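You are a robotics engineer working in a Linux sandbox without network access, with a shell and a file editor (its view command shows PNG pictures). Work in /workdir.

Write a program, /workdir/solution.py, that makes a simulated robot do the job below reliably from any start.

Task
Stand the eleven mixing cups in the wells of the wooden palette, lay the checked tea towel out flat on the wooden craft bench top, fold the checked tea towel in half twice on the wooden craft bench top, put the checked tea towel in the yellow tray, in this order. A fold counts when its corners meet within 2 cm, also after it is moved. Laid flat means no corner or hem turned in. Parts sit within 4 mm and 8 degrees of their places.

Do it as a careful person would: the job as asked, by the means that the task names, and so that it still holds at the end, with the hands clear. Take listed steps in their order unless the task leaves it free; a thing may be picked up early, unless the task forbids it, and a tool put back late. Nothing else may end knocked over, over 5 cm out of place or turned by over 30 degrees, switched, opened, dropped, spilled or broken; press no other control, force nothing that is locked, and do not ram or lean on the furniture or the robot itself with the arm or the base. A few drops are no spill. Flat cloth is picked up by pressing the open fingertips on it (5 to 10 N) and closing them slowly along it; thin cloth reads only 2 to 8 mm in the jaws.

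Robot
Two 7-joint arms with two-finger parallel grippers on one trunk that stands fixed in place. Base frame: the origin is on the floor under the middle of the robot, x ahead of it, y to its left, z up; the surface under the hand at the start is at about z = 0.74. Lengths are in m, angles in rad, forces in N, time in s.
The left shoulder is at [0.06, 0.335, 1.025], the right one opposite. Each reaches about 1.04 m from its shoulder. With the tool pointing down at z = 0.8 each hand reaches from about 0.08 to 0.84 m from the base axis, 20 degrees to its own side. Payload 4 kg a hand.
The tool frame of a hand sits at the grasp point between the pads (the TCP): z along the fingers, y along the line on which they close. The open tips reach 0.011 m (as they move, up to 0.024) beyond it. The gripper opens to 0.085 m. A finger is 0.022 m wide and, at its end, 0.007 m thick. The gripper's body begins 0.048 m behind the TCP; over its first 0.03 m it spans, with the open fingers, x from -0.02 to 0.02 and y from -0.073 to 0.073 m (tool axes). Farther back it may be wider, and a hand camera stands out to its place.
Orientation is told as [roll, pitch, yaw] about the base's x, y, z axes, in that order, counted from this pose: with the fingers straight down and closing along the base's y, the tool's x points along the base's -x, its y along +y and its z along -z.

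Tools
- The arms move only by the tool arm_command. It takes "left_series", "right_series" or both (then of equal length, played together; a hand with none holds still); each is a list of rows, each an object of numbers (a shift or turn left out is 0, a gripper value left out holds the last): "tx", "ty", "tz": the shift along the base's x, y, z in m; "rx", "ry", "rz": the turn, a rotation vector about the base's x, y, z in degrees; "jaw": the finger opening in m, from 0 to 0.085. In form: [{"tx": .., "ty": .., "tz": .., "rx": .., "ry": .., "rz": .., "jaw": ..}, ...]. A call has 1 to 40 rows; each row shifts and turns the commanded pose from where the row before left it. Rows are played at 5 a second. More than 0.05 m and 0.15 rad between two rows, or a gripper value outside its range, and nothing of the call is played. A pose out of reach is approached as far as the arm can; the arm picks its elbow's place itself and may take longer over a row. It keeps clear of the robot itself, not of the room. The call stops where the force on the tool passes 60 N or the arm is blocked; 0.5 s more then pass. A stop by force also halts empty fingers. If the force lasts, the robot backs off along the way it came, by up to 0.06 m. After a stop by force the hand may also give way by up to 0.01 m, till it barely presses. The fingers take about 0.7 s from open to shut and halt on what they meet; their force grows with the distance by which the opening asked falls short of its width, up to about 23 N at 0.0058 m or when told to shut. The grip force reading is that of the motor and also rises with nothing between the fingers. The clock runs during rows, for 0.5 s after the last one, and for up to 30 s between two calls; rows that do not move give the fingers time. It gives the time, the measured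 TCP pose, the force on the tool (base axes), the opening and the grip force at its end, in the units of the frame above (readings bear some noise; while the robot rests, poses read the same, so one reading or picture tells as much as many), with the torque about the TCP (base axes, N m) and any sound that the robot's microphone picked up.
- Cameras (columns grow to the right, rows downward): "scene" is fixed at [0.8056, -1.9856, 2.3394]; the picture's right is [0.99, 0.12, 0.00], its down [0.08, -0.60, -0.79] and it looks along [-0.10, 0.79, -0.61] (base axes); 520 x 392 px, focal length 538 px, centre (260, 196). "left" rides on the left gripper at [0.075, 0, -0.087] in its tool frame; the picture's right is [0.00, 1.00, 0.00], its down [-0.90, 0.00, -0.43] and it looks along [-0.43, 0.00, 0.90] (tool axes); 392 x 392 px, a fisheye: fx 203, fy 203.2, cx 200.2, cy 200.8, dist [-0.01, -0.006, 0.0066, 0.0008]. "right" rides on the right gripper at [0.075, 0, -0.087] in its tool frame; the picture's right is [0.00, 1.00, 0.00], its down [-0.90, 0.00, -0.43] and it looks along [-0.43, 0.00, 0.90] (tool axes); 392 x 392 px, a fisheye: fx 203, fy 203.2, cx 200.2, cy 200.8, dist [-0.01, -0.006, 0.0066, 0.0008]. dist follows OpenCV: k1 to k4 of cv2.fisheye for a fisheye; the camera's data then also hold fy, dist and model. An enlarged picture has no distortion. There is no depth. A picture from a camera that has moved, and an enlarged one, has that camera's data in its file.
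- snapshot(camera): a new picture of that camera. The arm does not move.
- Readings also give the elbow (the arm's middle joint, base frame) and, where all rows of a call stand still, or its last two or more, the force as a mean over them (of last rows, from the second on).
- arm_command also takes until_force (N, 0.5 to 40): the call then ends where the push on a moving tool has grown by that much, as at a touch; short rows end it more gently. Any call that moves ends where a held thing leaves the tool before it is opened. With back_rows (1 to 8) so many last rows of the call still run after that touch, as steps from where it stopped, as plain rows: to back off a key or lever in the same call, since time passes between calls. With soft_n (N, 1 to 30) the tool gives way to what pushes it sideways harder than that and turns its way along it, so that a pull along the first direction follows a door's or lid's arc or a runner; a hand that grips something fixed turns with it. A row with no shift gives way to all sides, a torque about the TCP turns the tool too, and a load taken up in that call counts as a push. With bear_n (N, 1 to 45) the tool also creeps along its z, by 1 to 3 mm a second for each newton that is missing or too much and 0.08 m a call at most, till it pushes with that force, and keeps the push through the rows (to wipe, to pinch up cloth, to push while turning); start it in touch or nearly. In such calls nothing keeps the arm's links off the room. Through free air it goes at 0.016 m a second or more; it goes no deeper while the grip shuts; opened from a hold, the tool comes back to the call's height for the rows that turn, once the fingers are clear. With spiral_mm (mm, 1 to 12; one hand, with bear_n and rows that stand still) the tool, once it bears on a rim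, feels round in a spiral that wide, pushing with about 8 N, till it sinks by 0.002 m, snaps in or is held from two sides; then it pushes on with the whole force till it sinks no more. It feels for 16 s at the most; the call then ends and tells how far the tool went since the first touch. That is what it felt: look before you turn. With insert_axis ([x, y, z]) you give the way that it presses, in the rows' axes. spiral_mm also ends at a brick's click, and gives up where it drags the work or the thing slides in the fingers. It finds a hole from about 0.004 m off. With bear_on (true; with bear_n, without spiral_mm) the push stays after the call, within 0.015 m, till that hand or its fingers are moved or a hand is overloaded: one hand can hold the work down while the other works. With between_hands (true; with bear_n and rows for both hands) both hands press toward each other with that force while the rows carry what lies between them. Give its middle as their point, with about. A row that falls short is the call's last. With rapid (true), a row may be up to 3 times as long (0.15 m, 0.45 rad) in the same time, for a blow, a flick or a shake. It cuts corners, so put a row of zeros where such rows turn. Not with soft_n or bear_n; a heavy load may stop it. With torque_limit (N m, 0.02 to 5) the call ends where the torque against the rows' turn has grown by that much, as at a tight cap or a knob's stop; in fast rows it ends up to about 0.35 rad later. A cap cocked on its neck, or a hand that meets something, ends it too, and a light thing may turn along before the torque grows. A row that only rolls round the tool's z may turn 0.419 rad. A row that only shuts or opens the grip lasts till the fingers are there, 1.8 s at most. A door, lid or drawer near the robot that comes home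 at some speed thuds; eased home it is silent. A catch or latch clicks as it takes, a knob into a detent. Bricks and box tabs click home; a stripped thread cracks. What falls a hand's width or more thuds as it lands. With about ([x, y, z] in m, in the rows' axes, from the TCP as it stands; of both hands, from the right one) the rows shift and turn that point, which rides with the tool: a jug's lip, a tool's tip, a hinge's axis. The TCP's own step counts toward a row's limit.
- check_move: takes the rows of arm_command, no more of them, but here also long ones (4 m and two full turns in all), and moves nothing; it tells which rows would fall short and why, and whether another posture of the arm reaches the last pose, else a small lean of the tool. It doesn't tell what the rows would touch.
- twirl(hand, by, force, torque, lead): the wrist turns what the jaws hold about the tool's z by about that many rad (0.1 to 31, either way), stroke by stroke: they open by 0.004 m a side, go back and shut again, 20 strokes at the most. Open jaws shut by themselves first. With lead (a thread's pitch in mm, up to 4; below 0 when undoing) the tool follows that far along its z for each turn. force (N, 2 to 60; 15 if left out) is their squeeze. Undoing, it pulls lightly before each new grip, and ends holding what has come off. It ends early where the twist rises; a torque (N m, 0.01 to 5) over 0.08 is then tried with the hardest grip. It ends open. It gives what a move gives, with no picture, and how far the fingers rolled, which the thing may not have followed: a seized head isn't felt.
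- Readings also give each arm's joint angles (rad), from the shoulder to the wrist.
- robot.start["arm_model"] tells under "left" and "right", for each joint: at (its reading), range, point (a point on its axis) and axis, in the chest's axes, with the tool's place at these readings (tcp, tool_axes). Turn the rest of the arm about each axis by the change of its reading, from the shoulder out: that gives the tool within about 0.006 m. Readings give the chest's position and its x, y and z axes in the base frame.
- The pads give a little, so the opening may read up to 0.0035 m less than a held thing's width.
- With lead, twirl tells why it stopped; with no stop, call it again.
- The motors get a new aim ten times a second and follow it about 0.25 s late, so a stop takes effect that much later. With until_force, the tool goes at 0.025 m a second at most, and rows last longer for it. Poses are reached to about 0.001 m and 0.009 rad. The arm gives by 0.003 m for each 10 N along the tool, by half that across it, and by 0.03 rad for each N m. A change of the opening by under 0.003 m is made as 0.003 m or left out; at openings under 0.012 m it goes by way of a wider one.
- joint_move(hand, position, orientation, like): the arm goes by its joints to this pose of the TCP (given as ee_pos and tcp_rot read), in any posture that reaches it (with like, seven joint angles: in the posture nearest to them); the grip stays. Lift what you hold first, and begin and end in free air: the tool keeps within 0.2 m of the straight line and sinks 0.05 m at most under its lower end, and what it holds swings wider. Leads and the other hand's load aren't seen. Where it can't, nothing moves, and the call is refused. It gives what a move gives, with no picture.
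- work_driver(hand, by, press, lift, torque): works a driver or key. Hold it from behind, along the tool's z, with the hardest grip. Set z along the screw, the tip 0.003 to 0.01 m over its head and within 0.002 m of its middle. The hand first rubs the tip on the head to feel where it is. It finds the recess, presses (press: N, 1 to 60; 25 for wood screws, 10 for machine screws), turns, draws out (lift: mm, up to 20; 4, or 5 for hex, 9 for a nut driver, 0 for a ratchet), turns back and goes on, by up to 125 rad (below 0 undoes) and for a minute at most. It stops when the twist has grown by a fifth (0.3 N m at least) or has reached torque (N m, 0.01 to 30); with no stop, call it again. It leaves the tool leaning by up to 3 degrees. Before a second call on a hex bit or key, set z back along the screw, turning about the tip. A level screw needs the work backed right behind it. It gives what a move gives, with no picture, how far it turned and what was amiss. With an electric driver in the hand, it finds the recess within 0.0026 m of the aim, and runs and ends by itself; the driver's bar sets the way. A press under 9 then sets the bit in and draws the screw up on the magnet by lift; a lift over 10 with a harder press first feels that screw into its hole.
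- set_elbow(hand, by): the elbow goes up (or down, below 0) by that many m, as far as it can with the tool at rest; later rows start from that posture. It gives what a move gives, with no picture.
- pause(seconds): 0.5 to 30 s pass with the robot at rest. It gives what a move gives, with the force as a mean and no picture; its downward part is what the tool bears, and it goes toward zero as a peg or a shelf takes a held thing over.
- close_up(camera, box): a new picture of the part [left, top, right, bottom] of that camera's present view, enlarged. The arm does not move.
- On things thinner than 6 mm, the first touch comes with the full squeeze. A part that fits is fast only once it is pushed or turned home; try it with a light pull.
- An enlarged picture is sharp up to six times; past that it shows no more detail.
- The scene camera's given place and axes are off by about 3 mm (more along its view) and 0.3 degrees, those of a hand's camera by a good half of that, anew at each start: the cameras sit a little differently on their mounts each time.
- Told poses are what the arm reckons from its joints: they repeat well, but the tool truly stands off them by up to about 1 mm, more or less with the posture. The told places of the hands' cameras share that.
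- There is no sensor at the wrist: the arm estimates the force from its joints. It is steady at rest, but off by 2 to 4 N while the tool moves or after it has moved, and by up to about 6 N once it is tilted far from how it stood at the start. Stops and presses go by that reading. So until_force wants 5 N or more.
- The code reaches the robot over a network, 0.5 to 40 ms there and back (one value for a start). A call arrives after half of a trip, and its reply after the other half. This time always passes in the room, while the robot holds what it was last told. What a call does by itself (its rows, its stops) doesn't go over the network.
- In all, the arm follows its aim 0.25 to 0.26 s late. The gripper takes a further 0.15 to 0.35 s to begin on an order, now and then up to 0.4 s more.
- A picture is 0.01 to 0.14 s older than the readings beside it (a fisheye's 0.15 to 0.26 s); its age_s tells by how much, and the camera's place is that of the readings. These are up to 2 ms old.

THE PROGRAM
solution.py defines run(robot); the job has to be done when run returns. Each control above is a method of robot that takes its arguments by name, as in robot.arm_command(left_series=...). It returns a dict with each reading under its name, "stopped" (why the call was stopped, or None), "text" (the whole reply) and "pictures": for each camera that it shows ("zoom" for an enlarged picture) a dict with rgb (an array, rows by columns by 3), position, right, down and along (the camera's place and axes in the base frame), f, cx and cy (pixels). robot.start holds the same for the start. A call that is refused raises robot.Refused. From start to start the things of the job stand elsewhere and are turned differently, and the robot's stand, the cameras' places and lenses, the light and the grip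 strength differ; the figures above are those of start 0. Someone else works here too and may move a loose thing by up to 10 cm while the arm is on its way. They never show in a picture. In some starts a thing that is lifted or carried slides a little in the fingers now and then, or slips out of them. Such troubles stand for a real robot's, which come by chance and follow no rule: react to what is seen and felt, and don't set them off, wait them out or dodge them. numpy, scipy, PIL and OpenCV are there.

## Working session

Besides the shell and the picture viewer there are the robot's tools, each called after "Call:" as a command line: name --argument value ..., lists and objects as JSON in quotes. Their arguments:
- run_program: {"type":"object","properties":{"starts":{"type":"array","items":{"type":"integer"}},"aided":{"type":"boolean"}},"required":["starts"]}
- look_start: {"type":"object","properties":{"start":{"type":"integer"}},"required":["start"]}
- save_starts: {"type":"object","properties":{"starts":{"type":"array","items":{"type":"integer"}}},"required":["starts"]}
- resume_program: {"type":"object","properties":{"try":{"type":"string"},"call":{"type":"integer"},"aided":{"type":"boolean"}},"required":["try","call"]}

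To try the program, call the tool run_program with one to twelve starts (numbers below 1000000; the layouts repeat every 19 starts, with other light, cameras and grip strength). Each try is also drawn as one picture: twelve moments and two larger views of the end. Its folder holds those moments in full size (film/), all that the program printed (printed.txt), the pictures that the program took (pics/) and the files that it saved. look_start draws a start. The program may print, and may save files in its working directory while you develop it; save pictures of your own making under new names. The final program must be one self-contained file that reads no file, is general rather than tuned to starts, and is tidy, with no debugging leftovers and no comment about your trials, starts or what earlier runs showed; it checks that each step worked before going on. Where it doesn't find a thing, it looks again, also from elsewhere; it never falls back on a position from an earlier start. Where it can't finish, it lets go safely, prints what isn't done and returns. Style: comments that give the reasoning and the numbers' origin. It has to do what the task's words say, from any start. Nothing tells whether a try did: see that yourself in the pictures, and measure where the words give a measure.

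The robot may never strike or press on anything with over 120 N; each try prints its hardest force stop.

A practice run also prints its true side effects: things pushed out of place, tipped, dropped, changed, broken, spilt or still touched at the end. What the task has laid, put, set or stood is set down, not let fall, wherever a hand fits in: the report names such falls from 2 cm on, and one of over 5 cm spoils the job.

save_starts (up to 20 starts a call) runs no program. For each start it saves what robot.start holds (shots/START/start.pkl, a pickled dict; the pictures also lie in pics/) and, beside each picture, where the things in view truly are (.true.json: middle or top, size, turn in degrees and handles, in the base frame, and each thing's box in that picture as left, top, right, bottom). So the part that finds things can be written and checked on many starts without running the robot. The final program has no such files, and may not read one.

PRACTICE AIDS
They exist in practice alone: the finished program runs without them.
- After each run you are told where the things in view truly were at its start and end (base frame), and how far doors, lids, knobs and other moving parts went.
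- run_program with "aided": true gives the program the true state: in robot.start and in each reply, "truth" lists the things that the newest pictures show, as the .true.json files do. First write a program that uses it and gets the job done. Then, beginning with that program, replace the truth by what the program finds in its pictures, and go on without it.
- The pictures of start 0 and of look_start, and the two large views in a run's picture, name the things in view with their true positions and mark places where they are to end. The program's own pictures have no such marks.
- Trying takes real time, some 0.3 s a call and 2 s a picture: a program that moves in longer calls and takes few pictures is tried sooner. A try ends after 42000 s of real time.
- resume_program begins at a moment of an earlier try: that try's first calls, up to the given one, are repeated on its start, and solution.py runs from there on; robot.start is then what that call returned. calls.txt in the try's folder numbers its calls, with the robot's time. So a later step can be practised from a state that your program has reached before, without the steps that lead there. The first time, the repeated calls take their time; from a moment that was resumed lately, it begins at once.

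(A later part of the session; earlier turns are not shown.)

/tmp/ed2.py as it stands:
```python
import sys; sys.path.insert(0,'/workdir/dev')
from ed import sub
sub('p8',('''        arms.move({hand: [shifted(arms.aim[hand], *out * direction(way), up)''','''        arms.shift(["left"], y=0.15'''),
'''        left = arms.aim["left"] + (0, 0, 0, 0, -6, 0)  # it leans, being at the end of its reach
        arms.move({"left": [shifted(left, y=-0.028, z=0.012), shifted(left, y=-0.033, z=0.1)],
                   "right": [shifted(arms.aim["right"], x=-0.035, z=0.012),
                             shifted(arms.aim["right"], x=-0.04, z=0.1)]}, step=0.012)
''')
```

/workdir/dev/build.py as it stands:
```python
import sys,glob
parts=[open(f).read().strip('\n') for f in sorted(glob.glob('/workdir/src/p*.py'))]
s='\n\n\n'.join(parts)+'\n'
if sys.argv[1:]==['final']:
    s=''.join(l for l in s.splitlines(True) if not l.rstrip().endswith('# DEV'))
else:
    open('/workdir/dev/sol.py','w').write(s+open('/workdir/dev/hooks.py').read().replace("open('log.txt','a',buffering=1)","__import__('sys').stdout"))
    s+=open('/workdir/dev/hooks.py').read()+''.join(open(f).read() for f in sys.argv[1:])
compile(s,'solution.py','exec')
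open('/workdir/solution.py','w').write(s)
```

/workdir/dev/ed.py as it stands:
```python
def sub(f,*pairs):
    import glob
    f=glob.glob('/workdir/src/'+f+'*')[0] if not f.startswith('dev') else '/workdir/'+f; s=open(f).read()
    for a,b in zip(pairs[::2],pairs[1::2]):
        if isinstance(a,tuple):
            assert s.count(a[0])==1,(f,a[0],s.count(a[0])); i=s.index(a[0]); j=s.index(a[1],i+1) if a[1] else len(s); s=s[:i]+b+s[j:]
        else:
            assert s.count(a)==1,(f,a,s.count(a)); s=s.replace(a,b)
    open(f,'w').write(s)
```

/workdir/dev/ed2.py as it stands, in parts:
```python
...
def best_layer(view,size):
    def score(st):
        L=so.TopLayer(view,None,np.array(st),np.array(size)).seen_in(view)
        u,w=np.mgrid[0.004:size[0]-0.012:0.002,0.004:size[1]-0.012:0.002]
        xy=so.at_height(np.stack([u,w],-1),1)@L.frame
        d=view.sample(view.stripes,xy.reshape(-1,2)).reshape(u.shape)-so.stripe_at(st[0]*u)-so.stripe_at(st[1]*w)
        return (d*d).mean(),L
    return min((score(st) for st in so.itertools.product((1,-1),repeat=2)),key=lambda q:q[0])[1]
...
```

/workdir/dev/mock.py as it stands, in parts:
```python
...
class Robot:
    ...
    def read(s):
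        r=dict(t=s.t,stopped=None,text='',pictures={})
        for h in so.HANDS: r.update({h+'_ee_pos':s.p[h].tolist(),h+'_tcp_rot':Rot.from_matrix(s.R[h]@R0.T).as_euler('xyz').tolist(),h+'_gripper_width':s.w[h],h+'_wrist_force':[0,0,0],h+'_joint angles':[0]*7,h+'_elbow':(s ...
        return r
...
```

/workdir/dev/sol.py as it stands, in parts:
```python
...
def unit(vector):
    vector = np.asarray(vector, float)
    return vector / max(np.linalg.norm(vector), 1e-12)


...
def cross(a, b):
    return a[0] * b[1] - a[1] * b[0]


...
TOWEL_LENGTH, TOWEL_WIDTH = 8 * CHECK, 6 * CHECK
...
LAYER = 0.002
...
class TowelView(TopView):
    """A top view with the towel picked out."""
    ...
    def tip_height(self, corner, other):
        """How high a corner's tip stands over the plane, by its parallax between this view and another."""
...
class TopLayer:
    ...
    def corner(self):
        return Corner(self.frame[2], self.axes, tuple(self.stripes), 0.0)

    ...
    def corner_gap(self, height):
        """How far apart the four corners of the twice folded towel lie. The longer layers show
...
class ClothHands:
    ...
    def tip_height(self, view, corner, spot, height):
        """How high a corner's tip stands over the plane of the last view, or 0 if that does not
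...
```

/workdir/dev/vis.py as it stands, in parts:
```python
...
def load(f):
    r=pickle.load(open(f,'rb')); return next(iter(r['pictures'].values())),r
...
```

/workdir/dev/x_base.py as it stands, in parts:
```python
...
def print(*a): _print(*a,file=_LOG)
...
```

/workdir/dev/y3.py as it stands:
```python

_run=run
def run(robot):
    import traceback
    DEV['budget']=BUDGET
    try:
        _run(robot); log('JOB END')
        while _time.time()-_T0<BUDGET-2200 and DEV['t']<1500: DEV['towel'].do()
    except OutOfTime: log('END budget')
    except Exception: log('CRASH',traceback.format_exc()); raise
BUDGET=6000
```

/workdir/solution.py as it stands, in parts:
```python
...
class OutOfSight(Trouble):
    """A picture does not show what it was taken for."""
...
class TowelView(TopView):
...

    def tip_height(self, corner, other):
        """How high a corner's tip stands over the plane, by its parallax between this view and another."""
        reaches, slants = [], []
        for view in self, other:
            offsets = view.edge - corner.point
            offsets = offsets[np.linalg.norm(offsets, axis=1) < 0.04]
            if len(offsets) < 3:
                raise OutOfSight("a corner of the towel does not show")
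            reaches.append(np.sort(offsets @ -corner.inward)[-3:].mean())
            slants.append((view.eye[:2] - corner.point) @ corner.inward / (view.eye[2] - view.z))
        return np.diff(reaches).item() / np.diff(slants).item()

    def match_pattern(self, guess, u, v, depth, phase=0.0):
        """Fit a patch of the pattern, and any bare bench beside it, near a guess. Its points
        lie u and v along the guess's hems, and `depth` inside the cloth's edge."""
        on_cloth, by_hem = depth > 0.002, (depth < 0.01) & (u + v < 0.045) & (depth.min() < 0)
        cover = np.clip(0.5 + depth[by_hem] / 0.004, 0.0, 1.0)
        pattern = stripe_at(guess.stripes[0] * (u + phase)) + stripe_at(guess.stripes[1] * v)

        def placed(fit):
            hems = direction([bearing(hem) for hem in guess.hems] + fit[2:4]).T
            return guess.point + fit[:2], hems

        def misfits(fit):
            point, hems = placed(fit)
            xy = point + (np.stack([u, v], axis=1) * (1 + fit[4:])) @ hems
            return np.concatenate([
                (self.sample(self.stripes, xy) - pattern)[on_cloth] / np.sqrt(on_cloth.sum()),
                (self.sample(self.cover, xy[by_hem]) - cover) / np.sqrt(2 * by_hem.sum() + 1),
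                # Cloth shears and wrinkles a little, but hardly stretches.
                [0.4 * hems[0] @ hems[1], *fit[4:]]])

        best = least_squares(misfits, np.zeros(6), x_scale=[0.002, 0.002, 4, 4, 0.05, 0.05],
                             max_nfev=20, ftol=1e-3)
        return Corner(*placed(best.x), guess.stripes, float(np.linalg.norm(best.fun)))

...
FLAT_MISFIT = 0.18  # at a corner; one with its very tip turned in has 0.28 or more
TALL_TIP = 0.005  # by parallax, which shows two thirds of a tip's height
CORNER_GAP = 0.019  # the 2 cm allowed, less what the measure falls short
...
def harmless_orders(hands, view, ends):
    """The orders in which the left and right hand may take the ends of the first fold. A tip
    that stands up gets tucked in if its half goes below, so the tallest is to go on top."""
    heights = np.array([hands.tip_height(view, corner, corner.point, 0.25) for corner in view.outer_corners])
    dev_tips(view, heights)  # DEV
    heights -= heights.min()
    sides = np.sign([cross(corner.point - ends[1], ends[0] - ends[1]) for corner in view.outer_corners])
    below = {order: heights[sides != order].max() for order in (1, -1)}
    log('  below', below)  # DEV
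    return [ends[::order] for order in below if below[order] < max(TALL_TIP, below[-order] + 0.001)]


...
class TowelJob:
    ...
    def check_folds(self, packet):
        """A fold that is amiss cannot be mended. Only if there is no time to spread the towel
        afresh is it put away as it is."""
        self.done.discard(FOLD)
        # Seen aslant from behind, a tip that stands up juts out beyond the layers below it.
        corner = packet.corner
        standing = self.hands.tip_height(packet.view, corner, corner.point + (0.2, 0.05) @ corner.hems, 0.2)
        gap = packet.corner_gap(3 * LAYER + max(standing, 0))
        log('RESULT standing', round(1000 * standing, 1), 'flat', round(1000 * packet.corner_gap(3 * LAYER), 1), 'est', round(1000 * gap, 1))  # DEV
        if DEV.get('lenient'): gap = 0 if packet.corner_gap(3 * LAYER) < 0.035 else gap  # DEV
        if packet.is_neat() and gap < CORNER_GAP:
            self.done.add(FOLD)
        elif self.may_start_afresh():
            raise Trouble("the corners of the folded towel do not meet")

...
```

```bash
cd /workdir; cat > dev/t_stand2.py <<'EOF'
import sys,pickle; sys.path.insert(0,'/workdir/dev')
from ed2 import *
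from sol import *
def th(a,b,corner,band):
    slants=[(v.eye[:2]-corner.point)/(v.eye[2]-v.z) for v in (a,b)]
    shift=slants[1]-slants[0]; shift*=np.sign(shift@corner.inward); way=unit(shift); re=[]
    for v in a,b:
        off=v.edge-corner.point; off=off[(np.linalg.norm(off,axis=1)<0.04)&(np.abs(cross(way,off.T))<band)]
        re.append(np.sort(off@-way)[-2:].mean() if len(off)>2 else np.nan)
    return 1000*(re[1]-re[0])/((slants[1]-slants[0])@way)
R={r['name']:r for f in ('083','084') for r in pickle.load(open(f'/tmp/v_{f}.pkl','rb')) if not r['strip']}
rows=[]
for n,r in R.items():
    st,c=n.split('@'); d=glob.glob(f'/workdir/runs/08[34]_start{st}')[0]
    f=glob.glob(f'{d}/v*_towel_{c}.jpg')[0]; k=int(os.path.basename(f)[1:4])
    g=[x for x in (f'{d}/d{k+j:03d}_tip.pkl' for j in (1,2)) if os.path.exists(x)]
    if not g: continue
    D=pickle.load(open(g[0],'rb')); v=r['view']; L=best_layer(v,(TOWEL_LENGTH/2,TOWEL_WIDTH/2)); corner=L.corner
    o=TowelView([D['picture']],D['low'],D['high'],0.2,D['z']); z=np.sort(r['C'][:,2]); C=r['C']
    H=[th(v,o,corner,b) for b in (0.008,0.012)]
    rows.append((z[-1]-z[0],n,r['tray'],r['standing'],H,np.linalg.norm(C[:,None]-C,axis=-1).max(),[1000*L.corner_gap(3*LAYER+k*max(H[0],0)/1000) for k in (0,1,1.5)]))
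for h,n,t,s,H,g,e in sorted(rows,key=lambda q:q[0]):
    if h>9 or max(H)>3: print(f"{n:9s}{'T' if t else ' '} h {h:3.0f} old {s:5.1f} new",*[f'{x:5.1f}' for x in H],f'| true {g:.0f} est',*[f'{x:.0f}' for x in e])
# flat towels
P=[]
for d in sorted(glob.glob('/workdir/runs/084_start*')):
    tips=sorted(glob.glob(d+'/d*_tip.pkl')); N=[int(os.path.basename(t)[1:4]) for t in tips]
    for k in N:
        if all(k+j in N for j in range(4)) and k-1 not in N and os.path.exists(f'{d}/d{k-1:03d}_towel.pkl'):
            D=pickle.load(open(f'{d}/d{k-1:03d}_towel.pkl','rb')); v=TowelView(D['pictures'],D['low'],D['high'],D['edge_x'])
            C=np.array([t for t in D['truth'] if 'tea towel' in t['name']][0]['own_corners']); Q=[]
            for j,c in enumerate(v.outer_corners):
                E=pickle.load(open(f'{d}/d{k+j:03d}_tip.pkl','rb')); o=TowelView([E['picture']],E['low'],E['high'],0.2,E['z'])
                Q.append([1000*C[np.argmin(np.linalg.norm(C[:,:2]-c.point,axis=1)),2]-741,1000*v.tip_height(c,o),th(v,o,c,0.008),th(v,o,c,0.012)])
            Q=np.array(Q); P.append(Q-Q.min(0))
P=np.vstack(P); print(len(P))
for j in (1,2,3):
    k=P[:,0]@P[:,j]/(P[:,0]@P[:,0]); print(j,'gain',k,'rms',np.std(P[:,j]/k-P[:,0]))
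EOF
python3 dev/t_stand2.py
```

```text
754@484  T h   4 old   0.0 new   2.2   3.6 | true 13 est 7 9 10
751@540    h   5 old   0.8 new  10.8  11.6 | true 11 est 41 41 41
754@733  T h   5 old   1.8 new   3.2   3.3 | true 7 est 10 12 14
757@808  T h   5 old   2.0 new   5.6  10.3 | true 11 est 11 15 17
755@807    h   6 old  -4.2 new   1.7   5.2 | true 15 est 16 16 16
755@865  T h   6 old  -2.1 new   0.3   3.6 | true 14 est 12 12 12
758@1048 T h   6 old   2.1 new   3.3   2.5 | true 10 est 10 12 14
753@792  T h   8 old   5.3 new   3.9   4.8 | true 9 est 12 14 16
731@263  T h  10 old  -0.1 new  -2.8  -2.8 | true 14 est 16 16 16
750@438    h  11 old   3.6 new   4.9   4.9 | true 19 est 14 17 18
731@205    h  12 old   2.7 new   4.1   2.8 | true 25 est 10 12 13
740@192    h  12 old  -9.5 new  -8.4  -7.1 | true 20 est 19 19 19
751@914    h  12 old  -6.1 new   4.9   7.7 | true 44 est 52 52 52
752@871    h  13 old  -4.6 new   nan  -4.9 | true 102 est nan nan nan
748@778    h  15 old   6.0 new   6.0   6.0 | true 26 est 20 20 20
752@930  T h  15 old  -2.1 new   nan   nan | true 103 est nan nan nan
755@585    h  16 old  -4.9 new  12.0  13.1 | true 33 est 24 26 30
757@485    h  16 old  -3.3 new   4.0   3.8 | true 27 est 29 29 30
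756@934    h  17 old   1.5 new   3.5   3.5 | true 19 est 7 10 12
756@992  T h  17 old -11.6 new  -2.8   0.1 | true 18 est 9 9 9
756@482    h  18 old  -3.7 new   7.4   7.4 | true 21 est 16 18 20
756@539  T h  19 old   0.6 new   6.2   6.2 | true 19 est 7 12 15
754@1046   h  33 old  11.1 new  23.7  23.1 | true 48 est 21 35 46
92
1 gain 0.7206976338729116 rms 2.3806929461881934
2 gain 0.7310580505379753 rms 2.450213193188864
3 gain 0.729144931125605 rms 2.4625744008863037
```

```bash
cd /workdir; cat > /tmp/e5.py <<'EOF'
import sys; sys.path.insert(0,'/workdir/dev')
from ed import sub
sub('p6',('    def tip_height(self, corner, other):','    def match_pattern'),'''    def tip_height(self, corner, other):
        """How high a corner's tip stands over the plane, by its parallax between this view and
        another. The outline rounds the tip off, and so shows only 0.7 of that."""
        first, second = ((view.eye[:2] - corner.point) / (view.eye[2] - view.z) for view in (self, other))
        way = np.sign((first - second) @ corner.inward) * unit(second - first)
        reaches = []
        for view in self, other:
            offsets = view.edge - corner.point
            by_tip = (np.linalg.norm(offsets, axis=1) < 0.04) & (np.abs(cross(way, offsets.T)) < 0.008)
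            if by_tip.sum() < 3:
                raise OutOfSight("a corner of the towel does not show")
            reaches.append(np.sort(offsets[by_tip] @ way)[-2:].mean())
        return (reaches[1] - reaches[0]) / ((first - second) @ way) / 0.7

''')
sub('p8',"TALL_TIP = 0.005  # by parallax, which shows two thirds of a tip's height","TALL_TIP = 0.007  # a lower one is pressed flat by the cloth that comes to lie on it",
'below[-order] + 0.001)','below[-order] + 0.0015)')
sub('p9','(0.2, 0.05) @ corner.hems','(0.2, 0.035) @ corner.hems')
sub('dev/t_stand2.py','H=[th(v,o,corner,b) for b in (0.008,0.012)]','''H=[th(v,o,corner,0.008)]
    try: H.append(700*v.tip_height(corner,o))
    except OutOfSight: H.append(-99)''')
EOF
python3 /tmp/e5.py; python3 dev/build.py dev/y3.py; python3 dev/t_stand2.py | tail -12; python3 dev/build.py final; python3 -c "
import ast,sys
s=open('/workdir/solution.py').read(); ast.parse(s); print(len(s.splitlines()), max(map(len,s.splitlines())))
import re; print(re.findall(r'.*(?:DEV|log\(|dev_|dump\().*',s))"
```

```text
752@930  T h  15 old  -2.1 new   nan -99.0 | true 103 est nan nan nan
755@585    h  16 old  -4.9 new  12.0  12.0 | true 33 est 24 26 30
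757@485    h  16 old  -3.3 new   4.0   4.0 | true 27 est 29 29 30
756@934    h  17 old   1.5 new   3.5   3.5 | true 19 est 7 10 12
756@992  T h  17 old -11.6 new  -2.8  -2.8 | true 18 est 9 9 9
756@482    h  18 old  -3.7 new   7.4   7.4 | true 21 est 16 18 20
756@539  T h  19 old   0.6 new   6.2   6.2 | true 19 est 7 12 15
754@1046   h  33 old  11.1 new  23.7  23.7 | true 48 est 21 35 46
92
1 gain 1.044368643625679 rms 2.4502131931888647
2 gain 0.7310580505379753 rms 2.450213193188864
3 gain 0.729144931125605 rms 2.4625744008863037
2390 110
['    """Redness log(R/G), yellowness log(G/B) and log brightness. Ratios are the same in sun', '    logs = np.log(cv2.GaussianBlur(rgb.astype(np.float32), (0, 0), blur) + 4.0)']
```

```bash
cd /workdir; cat src/p2* src/p3*
```

```text
# ----------------------------------------------------------------------------------------
# Cameras and top views
# ----------------------------------------------------------------------------------------

WOOD_COLOUR = np.array([0.10, 0.18])  # the bench's redness and yellowness, if grey has none


def camera_coordinates(picture, points):
    offset = np.asarray(points, float) - picture["position"]
    return offset @ picture["right"], offset @ picture["down"], offset @ picture["along"]


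def project(picture, points):
    """Pixel (column, row) of points in the base frame."""
    x, y, z = camera_coordinates(picture, points)
    if picture.get("model") == "fisheye":
        radius = np.hypot(x, y) + 1e-12
        angle = np.arctan2(radius, z)
        scale = angle * np.polyval([*picture["dist"][::-1], 1.0], angle ** 2) / radius
    else:
        scale = 1.0 / np.maximum(z, 1e-6)
    return np.stack([picture["cx"] + picture["f"] * x * scale,
                     picture["cy"] + picture.get("fy", picture["f"]) * y * scale], axis=-1)


def along_ray(eye, points, z):
    """Where the lines of sight to these points pass a height."""
    return eye + (points - eye) * (eye[2] - z) / (eye[2] - points[..., 2:])


def colours(rgb, cast, blur=0.8):
    """Redness log(R/G), yellowness log(G/B) and log brightness. Ratios are the same in sun
    and shade, and a camera's colour cast only adds a constant to them."""
    logs = np.log(cv2.GaussianBlur(rgb.astype(np.float32), (0, 0), blur) + 4.0)
    ratios = -np.diff(logs) - np.float32(cast)
    return ratios[..., 0], ratios[..., 1], logs.max(axis=-1)


def disc(radius):
    size = 2 * max(1, round(radius)) + 1
    return cv2.getStructuringElement(cv2.MORPH_ELLIPSE, (size, size))


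def opened(mask, radius):
    return cv2.morphologyEx(mask.astype(np.uint8), cv2.MORPH_OPEN, disc(radius)) > 0


def closed(mask, radius):
    return cv2.morphologyEx(mask.astype(np.uint8), cv2.MORPH_CLOSE, disc(radius)) > 0


def largest_part(mask, weight=None):
    """The connected part of a mask that is biggest, or that holds most of `weight`."""
    labels, count = ndimage.label(mask)
    sizes = ndimage.sum(mask if weight is None else weight, labels, range(1, count + 1))
    return labels == 1 + np.argmax(sizes) if count else mask


class TopView:
    """Hand camera pictures projected onto a level plane: rows run along x, columns along y.
    Where pictures overlap, the later one wins."""

    def __init__(self, pictures, low, high, z, cell):
        self.low, self.z, self.cell = np.asarray(low, float), z, cell
        self.eye = np.asarray(pictures[-1]["position"])
        axes = [np.arange(a, b, cell) for a, b in zip(low, high)]
        self.xy = np.stack(np.meshgrid(*axes, indexing="ij"), axis=-1)
        points = at_height(self.xy, z)
        self.rgb = np.zeros(points.shape, np.uint8)
        self.seen = np.zeros(points.shape[:2], bool)
        for picture in pictures:
            pixels = project(picture, points).astype(np.float32)
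            x, y, along = camera_coordinates(picture, points)
            # The hand's own fingers begin 7 degrees below the lens axis, and the fisheye's
            # image circle ends 59 degrees from it.
            good = (y < 0.12 * along) & (np.hypot(x, y) < 1.65 * along)
            good &= np.all((pixels >= 0) & (pixels <= picture["rgb"].shape[0] - 1), axis=-1)
            self.rgb[good] = cv2.remap(picture["rgb"], pixels, None, cv2.INTER_LINEAR)[good]
            self.seen |= good
        self.redness, self.yellowness, self.brightness = colours(self.rgb, pictures[-1]["cast"])

    def sample(self, layer, xy):
        """A layer's values at points of the plane."""
        index = np.moveaxis((np.asarray(xy) - self.low) / self.cell, -1, 0)
        return ndimage.map_coordinates(layer, index, output=float, order=1, mode="nearest")

    def outline(self, mask):
        """The longest outline in a mask, counter-clockwise, a point for each cell."""
        contours, _ = cv2.findContours(mask.astype(np.uint8), cv2.RETR_EXTERNAL,
                                       cv2.CHAIN_APPROX_NONE)
        return self.low + self.cell * max(contours, key=len)[:, 0, ::-1]

    def area(self, mask):
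        return np.count_nonzero(mask) * self.cell ** 2

    def at_level(self, xy, z):
        """Where something that shows at a point of this plane is, if its height is z."""
        return along_ray(self.eye, at_height(xy, self.z), z)[..., :2]


class Eyes:
    """The hand cameras."""

    def __init__(self, arms):
        self.arms = arms
        self.mount_error = {hand: np.zeros(3) for hand in HANDS}  # in the tool frame
        self.cast = {hand: np.zeros(2) for hand in HANDS}
        self.last = {}  # each camera's last snapshot, and the pose that it was taken at

    def balance(self, hand):
        """Find the colour cast, of up to 0.1, while the hand looks down on the bench: most of
        what is a little red and yellow there is the bench itself."""
        x, y = self.arms.pose(hand)[:2]
        view = TopView([self.snapshot(hand)], (x - 0.05, y - 0.4), (x + 0.4, y + 0.4), BENCH_Z, 0.004)
        warm = view.seen & (view.redness > 0) & (view.yellowness > 0.1) & (view.yellowness < 0.45)
        self.cast[hand] += np.median([view.redness[warm], view.yellowness[warm]], axis=1) - WOOD_COLOUR
        log('cast', hand, self.cast[hand])  # DEV

    def corrected(self, hand, picture):
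        error = tool_axes(self.arms.pose(hand)) @ self.mount_error[hand]
        return dict(picture, position=np.asarray(picture["position"]) - error, cast=self.cast[hand])

    def snapshot(self, hand):
        self.arms.settle()
        picture = self.corrected(hand, self.arms.call("snapshot", camera=hand)["pictures"][hand])
        self.last[hand] = picture, self.arms.pose(hand)
        return picture

    def close_up(self, hand, low, high, z):
        """An enlarged picture of a level rectangle. The camera rides on the tool, so any
        earlier snapshot tells where in the present view that lies."""
        self.arms.settle()
        (picture, then), now = self.last[hand], self.arms.pose(hand)
        corners = at_height(list(itertools.product(*zip(low, high))), z)
        in_tool = (corners - now[:3]) @ tool_axes(now)
        pixels = project(picture, then[:3] + in_tool @ tool_axes(then).T)
        size = picture["rgb"].shape[0]
        first = np.clip(pixels.min(axis=0), 0, size - 20)
        last = np.clip(pixels.max(axis=0), first + 20, size)
        reply = self.arms.call("close_up", camera=hand, box=[*first.tolist(), *last.tolist()])
        return self.corrected(hand, reply["pictures"]["zoom"])

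    def tiles(self, hand, low, high, z, count=2):
        """Close-ups that cover a level rectangle in count x count parts."""
        size = np.subtract(high, low) / count
        return [self.close_up(hand, low + size * tile, low + size * tile + size, z)
                for tile in itertools.product(range(count), repeat=2)]


def viewing_pose(hand, xy, height, heading=0.0):
    """The pose with the camera this high above a point of the bench. With the fingers down
    it sees 31 degrees to either side along the heading, and far more across it."""
    return reaching_pose(hand, at_height(xy, BENCH_Z + height), heading, CAMERA_IN_TOOL)


def resting_pose(hand, heading=0.0):
    """Out of the other hand's way and sight."""
    return tool_pose([0.42, 0.34 if hand == "left" else -0.42, 1.03], heading)
# ----------------------------------------------------------------------------------------
# The bench, the green board and the tray. Their sizes are measured, their places are not
# known beforehand.
# ----------------------------------------------------------------------------------------

BOARD_SIZE, BOARD_Z = (0.35, 0.27), BENCH_Z + 0.011
TRAY_SIZE, TRAY_FLOOR_Z, TRAY_RIM_Z = (0.27, 0.22), BENCH_Z + 0.004, BENCH_Z + 0.024
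TRAY_YELLOWNESS = 0.55  # the tray's is above 0.65, the woods' below 0.45 even in the shade


@dataclass
class Rectangle:
    centre: np.ndarray
    angle: float  # of the long side
    size: tuple

    @classmethod
    def around(cls, points):
        centre, size, angle = cv2.minAreaRect(np.asarray(points, np.float32) * 1000)
        if size[0] < size[1]:
            size, angle = size[::-1], angle + 90
        return cls(np.array(centre) / 1000, wrap(angle, period=180), tuple(np.array(size) / 1000))

    @property
    def axes(self):
        return np.array([direction(self.angle), direction(self.angle + 90)])

    @property
    def corners(self):
        signs = np.array([[-1, -1], [1, -1], [1, 1], [-1, 1]])
        return self.centre + (signs * self.size / 2) @ self.axes

    @property
    def leftward(self):
        """Its axis that is nearest to the base's y, and its length along that."""
        side = np.argmax(np.abs(self.axes[:, 1]))
        return self.axes[side] * np.sign(self.axes[side, 1]), self.size[side]

    def outside(self, xy):
        """How far points lie beyond the sides; negative inside."""
        local = (np.asarray(xy)[..., :2] - self.centre) @ self.axes.T
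        return np.max(np.abs(local) - np.array(self.size) / 2, axis=-1)


def board_mask(view):
    """The board has a redness of -0.23, and everything else on the bench none or more."""
    green = opened(view.seen & (view.redness < -0.12) & (view.yellowness > 0.0), 1)
    return largest_part(closed(green, 0.02 / view.cell))


def tray_mask(view):
    yellow = view.seen & (view.yellowness > TRAY_YELLOWNESS) & (view.redness < 0.4)
    return ndimage.binary_fill_holes(largest_part(opened(yellow, 2)))


def find_rectangle(eyes, hand, name, mask_of, size, z, near=None):
    """Find a coloured rectangle of known size: look, move over what shows of it and look
    again until it shows whole. Where nothing shows, the hand searches its side of the bench."""
    side = SIDE[hand]
    search = [(0.48, 0.33 * side), (0.48, 0.05 * side), (0.62, 0.33 * side), (0.40, 0.45 * side)]
    spot = search.pop(0) if near is None else near
    for _ in range(8):
        eyes.arms.move({hand: viewing_pose(hand, spot, 0.43)}, jaw=JAW_MAX, rapid=True)
        view = TopView([eyes.snapshot(hand)], np.subtract(spot, (0.3, 0.45)),
                       np.add(spot, (0.3, 0.45)), z, 0.0015)
        mask = mask_of(view)
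        if view.area(mask) > 0.1 * size[0] * size[1]:
            found = Rectangle.around(view.outline(mask))
            log(name, found)  # DEV
            whole = np.abs(np.subtract(found.size, size)).max() < 0.02
            if whole and np.linalg.norm(found.centre - spot) < 0.06:
                return Rectangle(found.centre, found.angle, size), view
            if np.linalg.norm(found.centre - spot) > 0.01:
                spot = found.centre
                continue
        if not search:
            break
        spot = search.pop(0)
    raise Trouble(f"the {name} was not found")


def find_board(eyes, near=None):
    return find_rectangle(eyes, "right", "green board", board_mask, BOARD_SIZE, BOARD_Z, near)


def find_tray(eyes, near=None):
    return find_rectangle(eyes, "left", "yellow tray", tray_mask, TRAY_SIZE, TRAY_RIM_Z, near)


def near_edge(view):
    """The least x of the bench top in a view; the floor before it is grey."""
    wood = view.seen & (view.yellowness > WOOD_COLOUR[1] / 2) & (view.redness > 0.03)
    xy = view.at_level(view.xy[opened(wood, 0.006 / view.cell)], BENCH_Z)
    return np.percentile(xy[:, 0], 0.5)


def follow_tray(eyes, tray):
    """Where the tray is now, from as much of it as the left hand sees from where it stands:
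    somebody may have moved it while the arm was on its way."""
    view = TopView([eyes.snapshot("left")], tray.centre - 0.3, tray.centre + 0.3, TRAY_RIM_Z, 0.003)
    uncovered = view.seen & (view.yellowness > WOOD_COLOUR[1] - 0.05)
    xy, yellow = view.xy[uncovered], view.yellowness[uncovered] > TRAY_YELLOWNESS
    before = np.array([*tray.centre, tray.angle])

    def agreement(fit):
        inside = np.clip(0.5 - Rectangle(fit[:2], fit[2], TRAY_SIZE).outside(xy) / 0.01, 0, 1)
        # What the picture does not decide stays as it was.
        return -np.abs(inside - yellow).sum() - np.abs(fit - before) @ [1000, 1000, 2]

    fit = climb(agreement, before, [0.03, 0.03, 5])
    log('follow tray', fit - before)  # DEV
    return Rectangle(fit[:2], fit[2], TRAY_SIZE) if np.linalg.norm(fit[:2] - tray.centre) > 0.012 else tray


def wall_grip(tray):
    """The pose that holds the tray by the middle of its right-hand wall, which is 3 mm thick."""
    leftward, breadth = tray.leftward
    wall = tray.centre - (breadth / 2 - 0.002) * leftward
    return tool_pose(at_height(wall, TRAY_FLOOR_Z + 0.009), bearing(leftward) - 90, offset=SHUT_TIP)


def slide_tray(eyes, tray, goal):
    """Slide the tray on to the rectangle `goal`, and return where it is then seen."""
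    arms = eyes.arms
    for _ in range(5):
        grip = wall_grip(tray)
        if np.linalg.norm(tray.centre - goal.centre) < 0.012 and abs(grip - wall_grip(goal))[3] < 4:
            return tray
        arms.move({"left": shifted(grip, z=0.07)}, jaw=0.024, rapid=True)
        if follow_tray(eyes, tray) is tray:
            arms.move({"left": shifted(grip, z=0.02)})
            if arms.move({"left": grip}, until_force=10):
                arms.set_jaws(["left"], 0, 0, 0)
                if 0.001 < arms.opening("left") < 0.006:
                    arms.move({"left": wall_grip(goal)}, step=0.02)
                arms.set_jaws(["left"], 0.02)
        arms.shift(["left"], z=0.07)
        tray, _ = find_tray(eyes, goal.centre)
    raise Trouble("the tray did not slide to where it should")
```

```bash
cd /workdir; cp -r src src_bak25; cp solution.py dev/final_085.py
```

```text
(no output)
```

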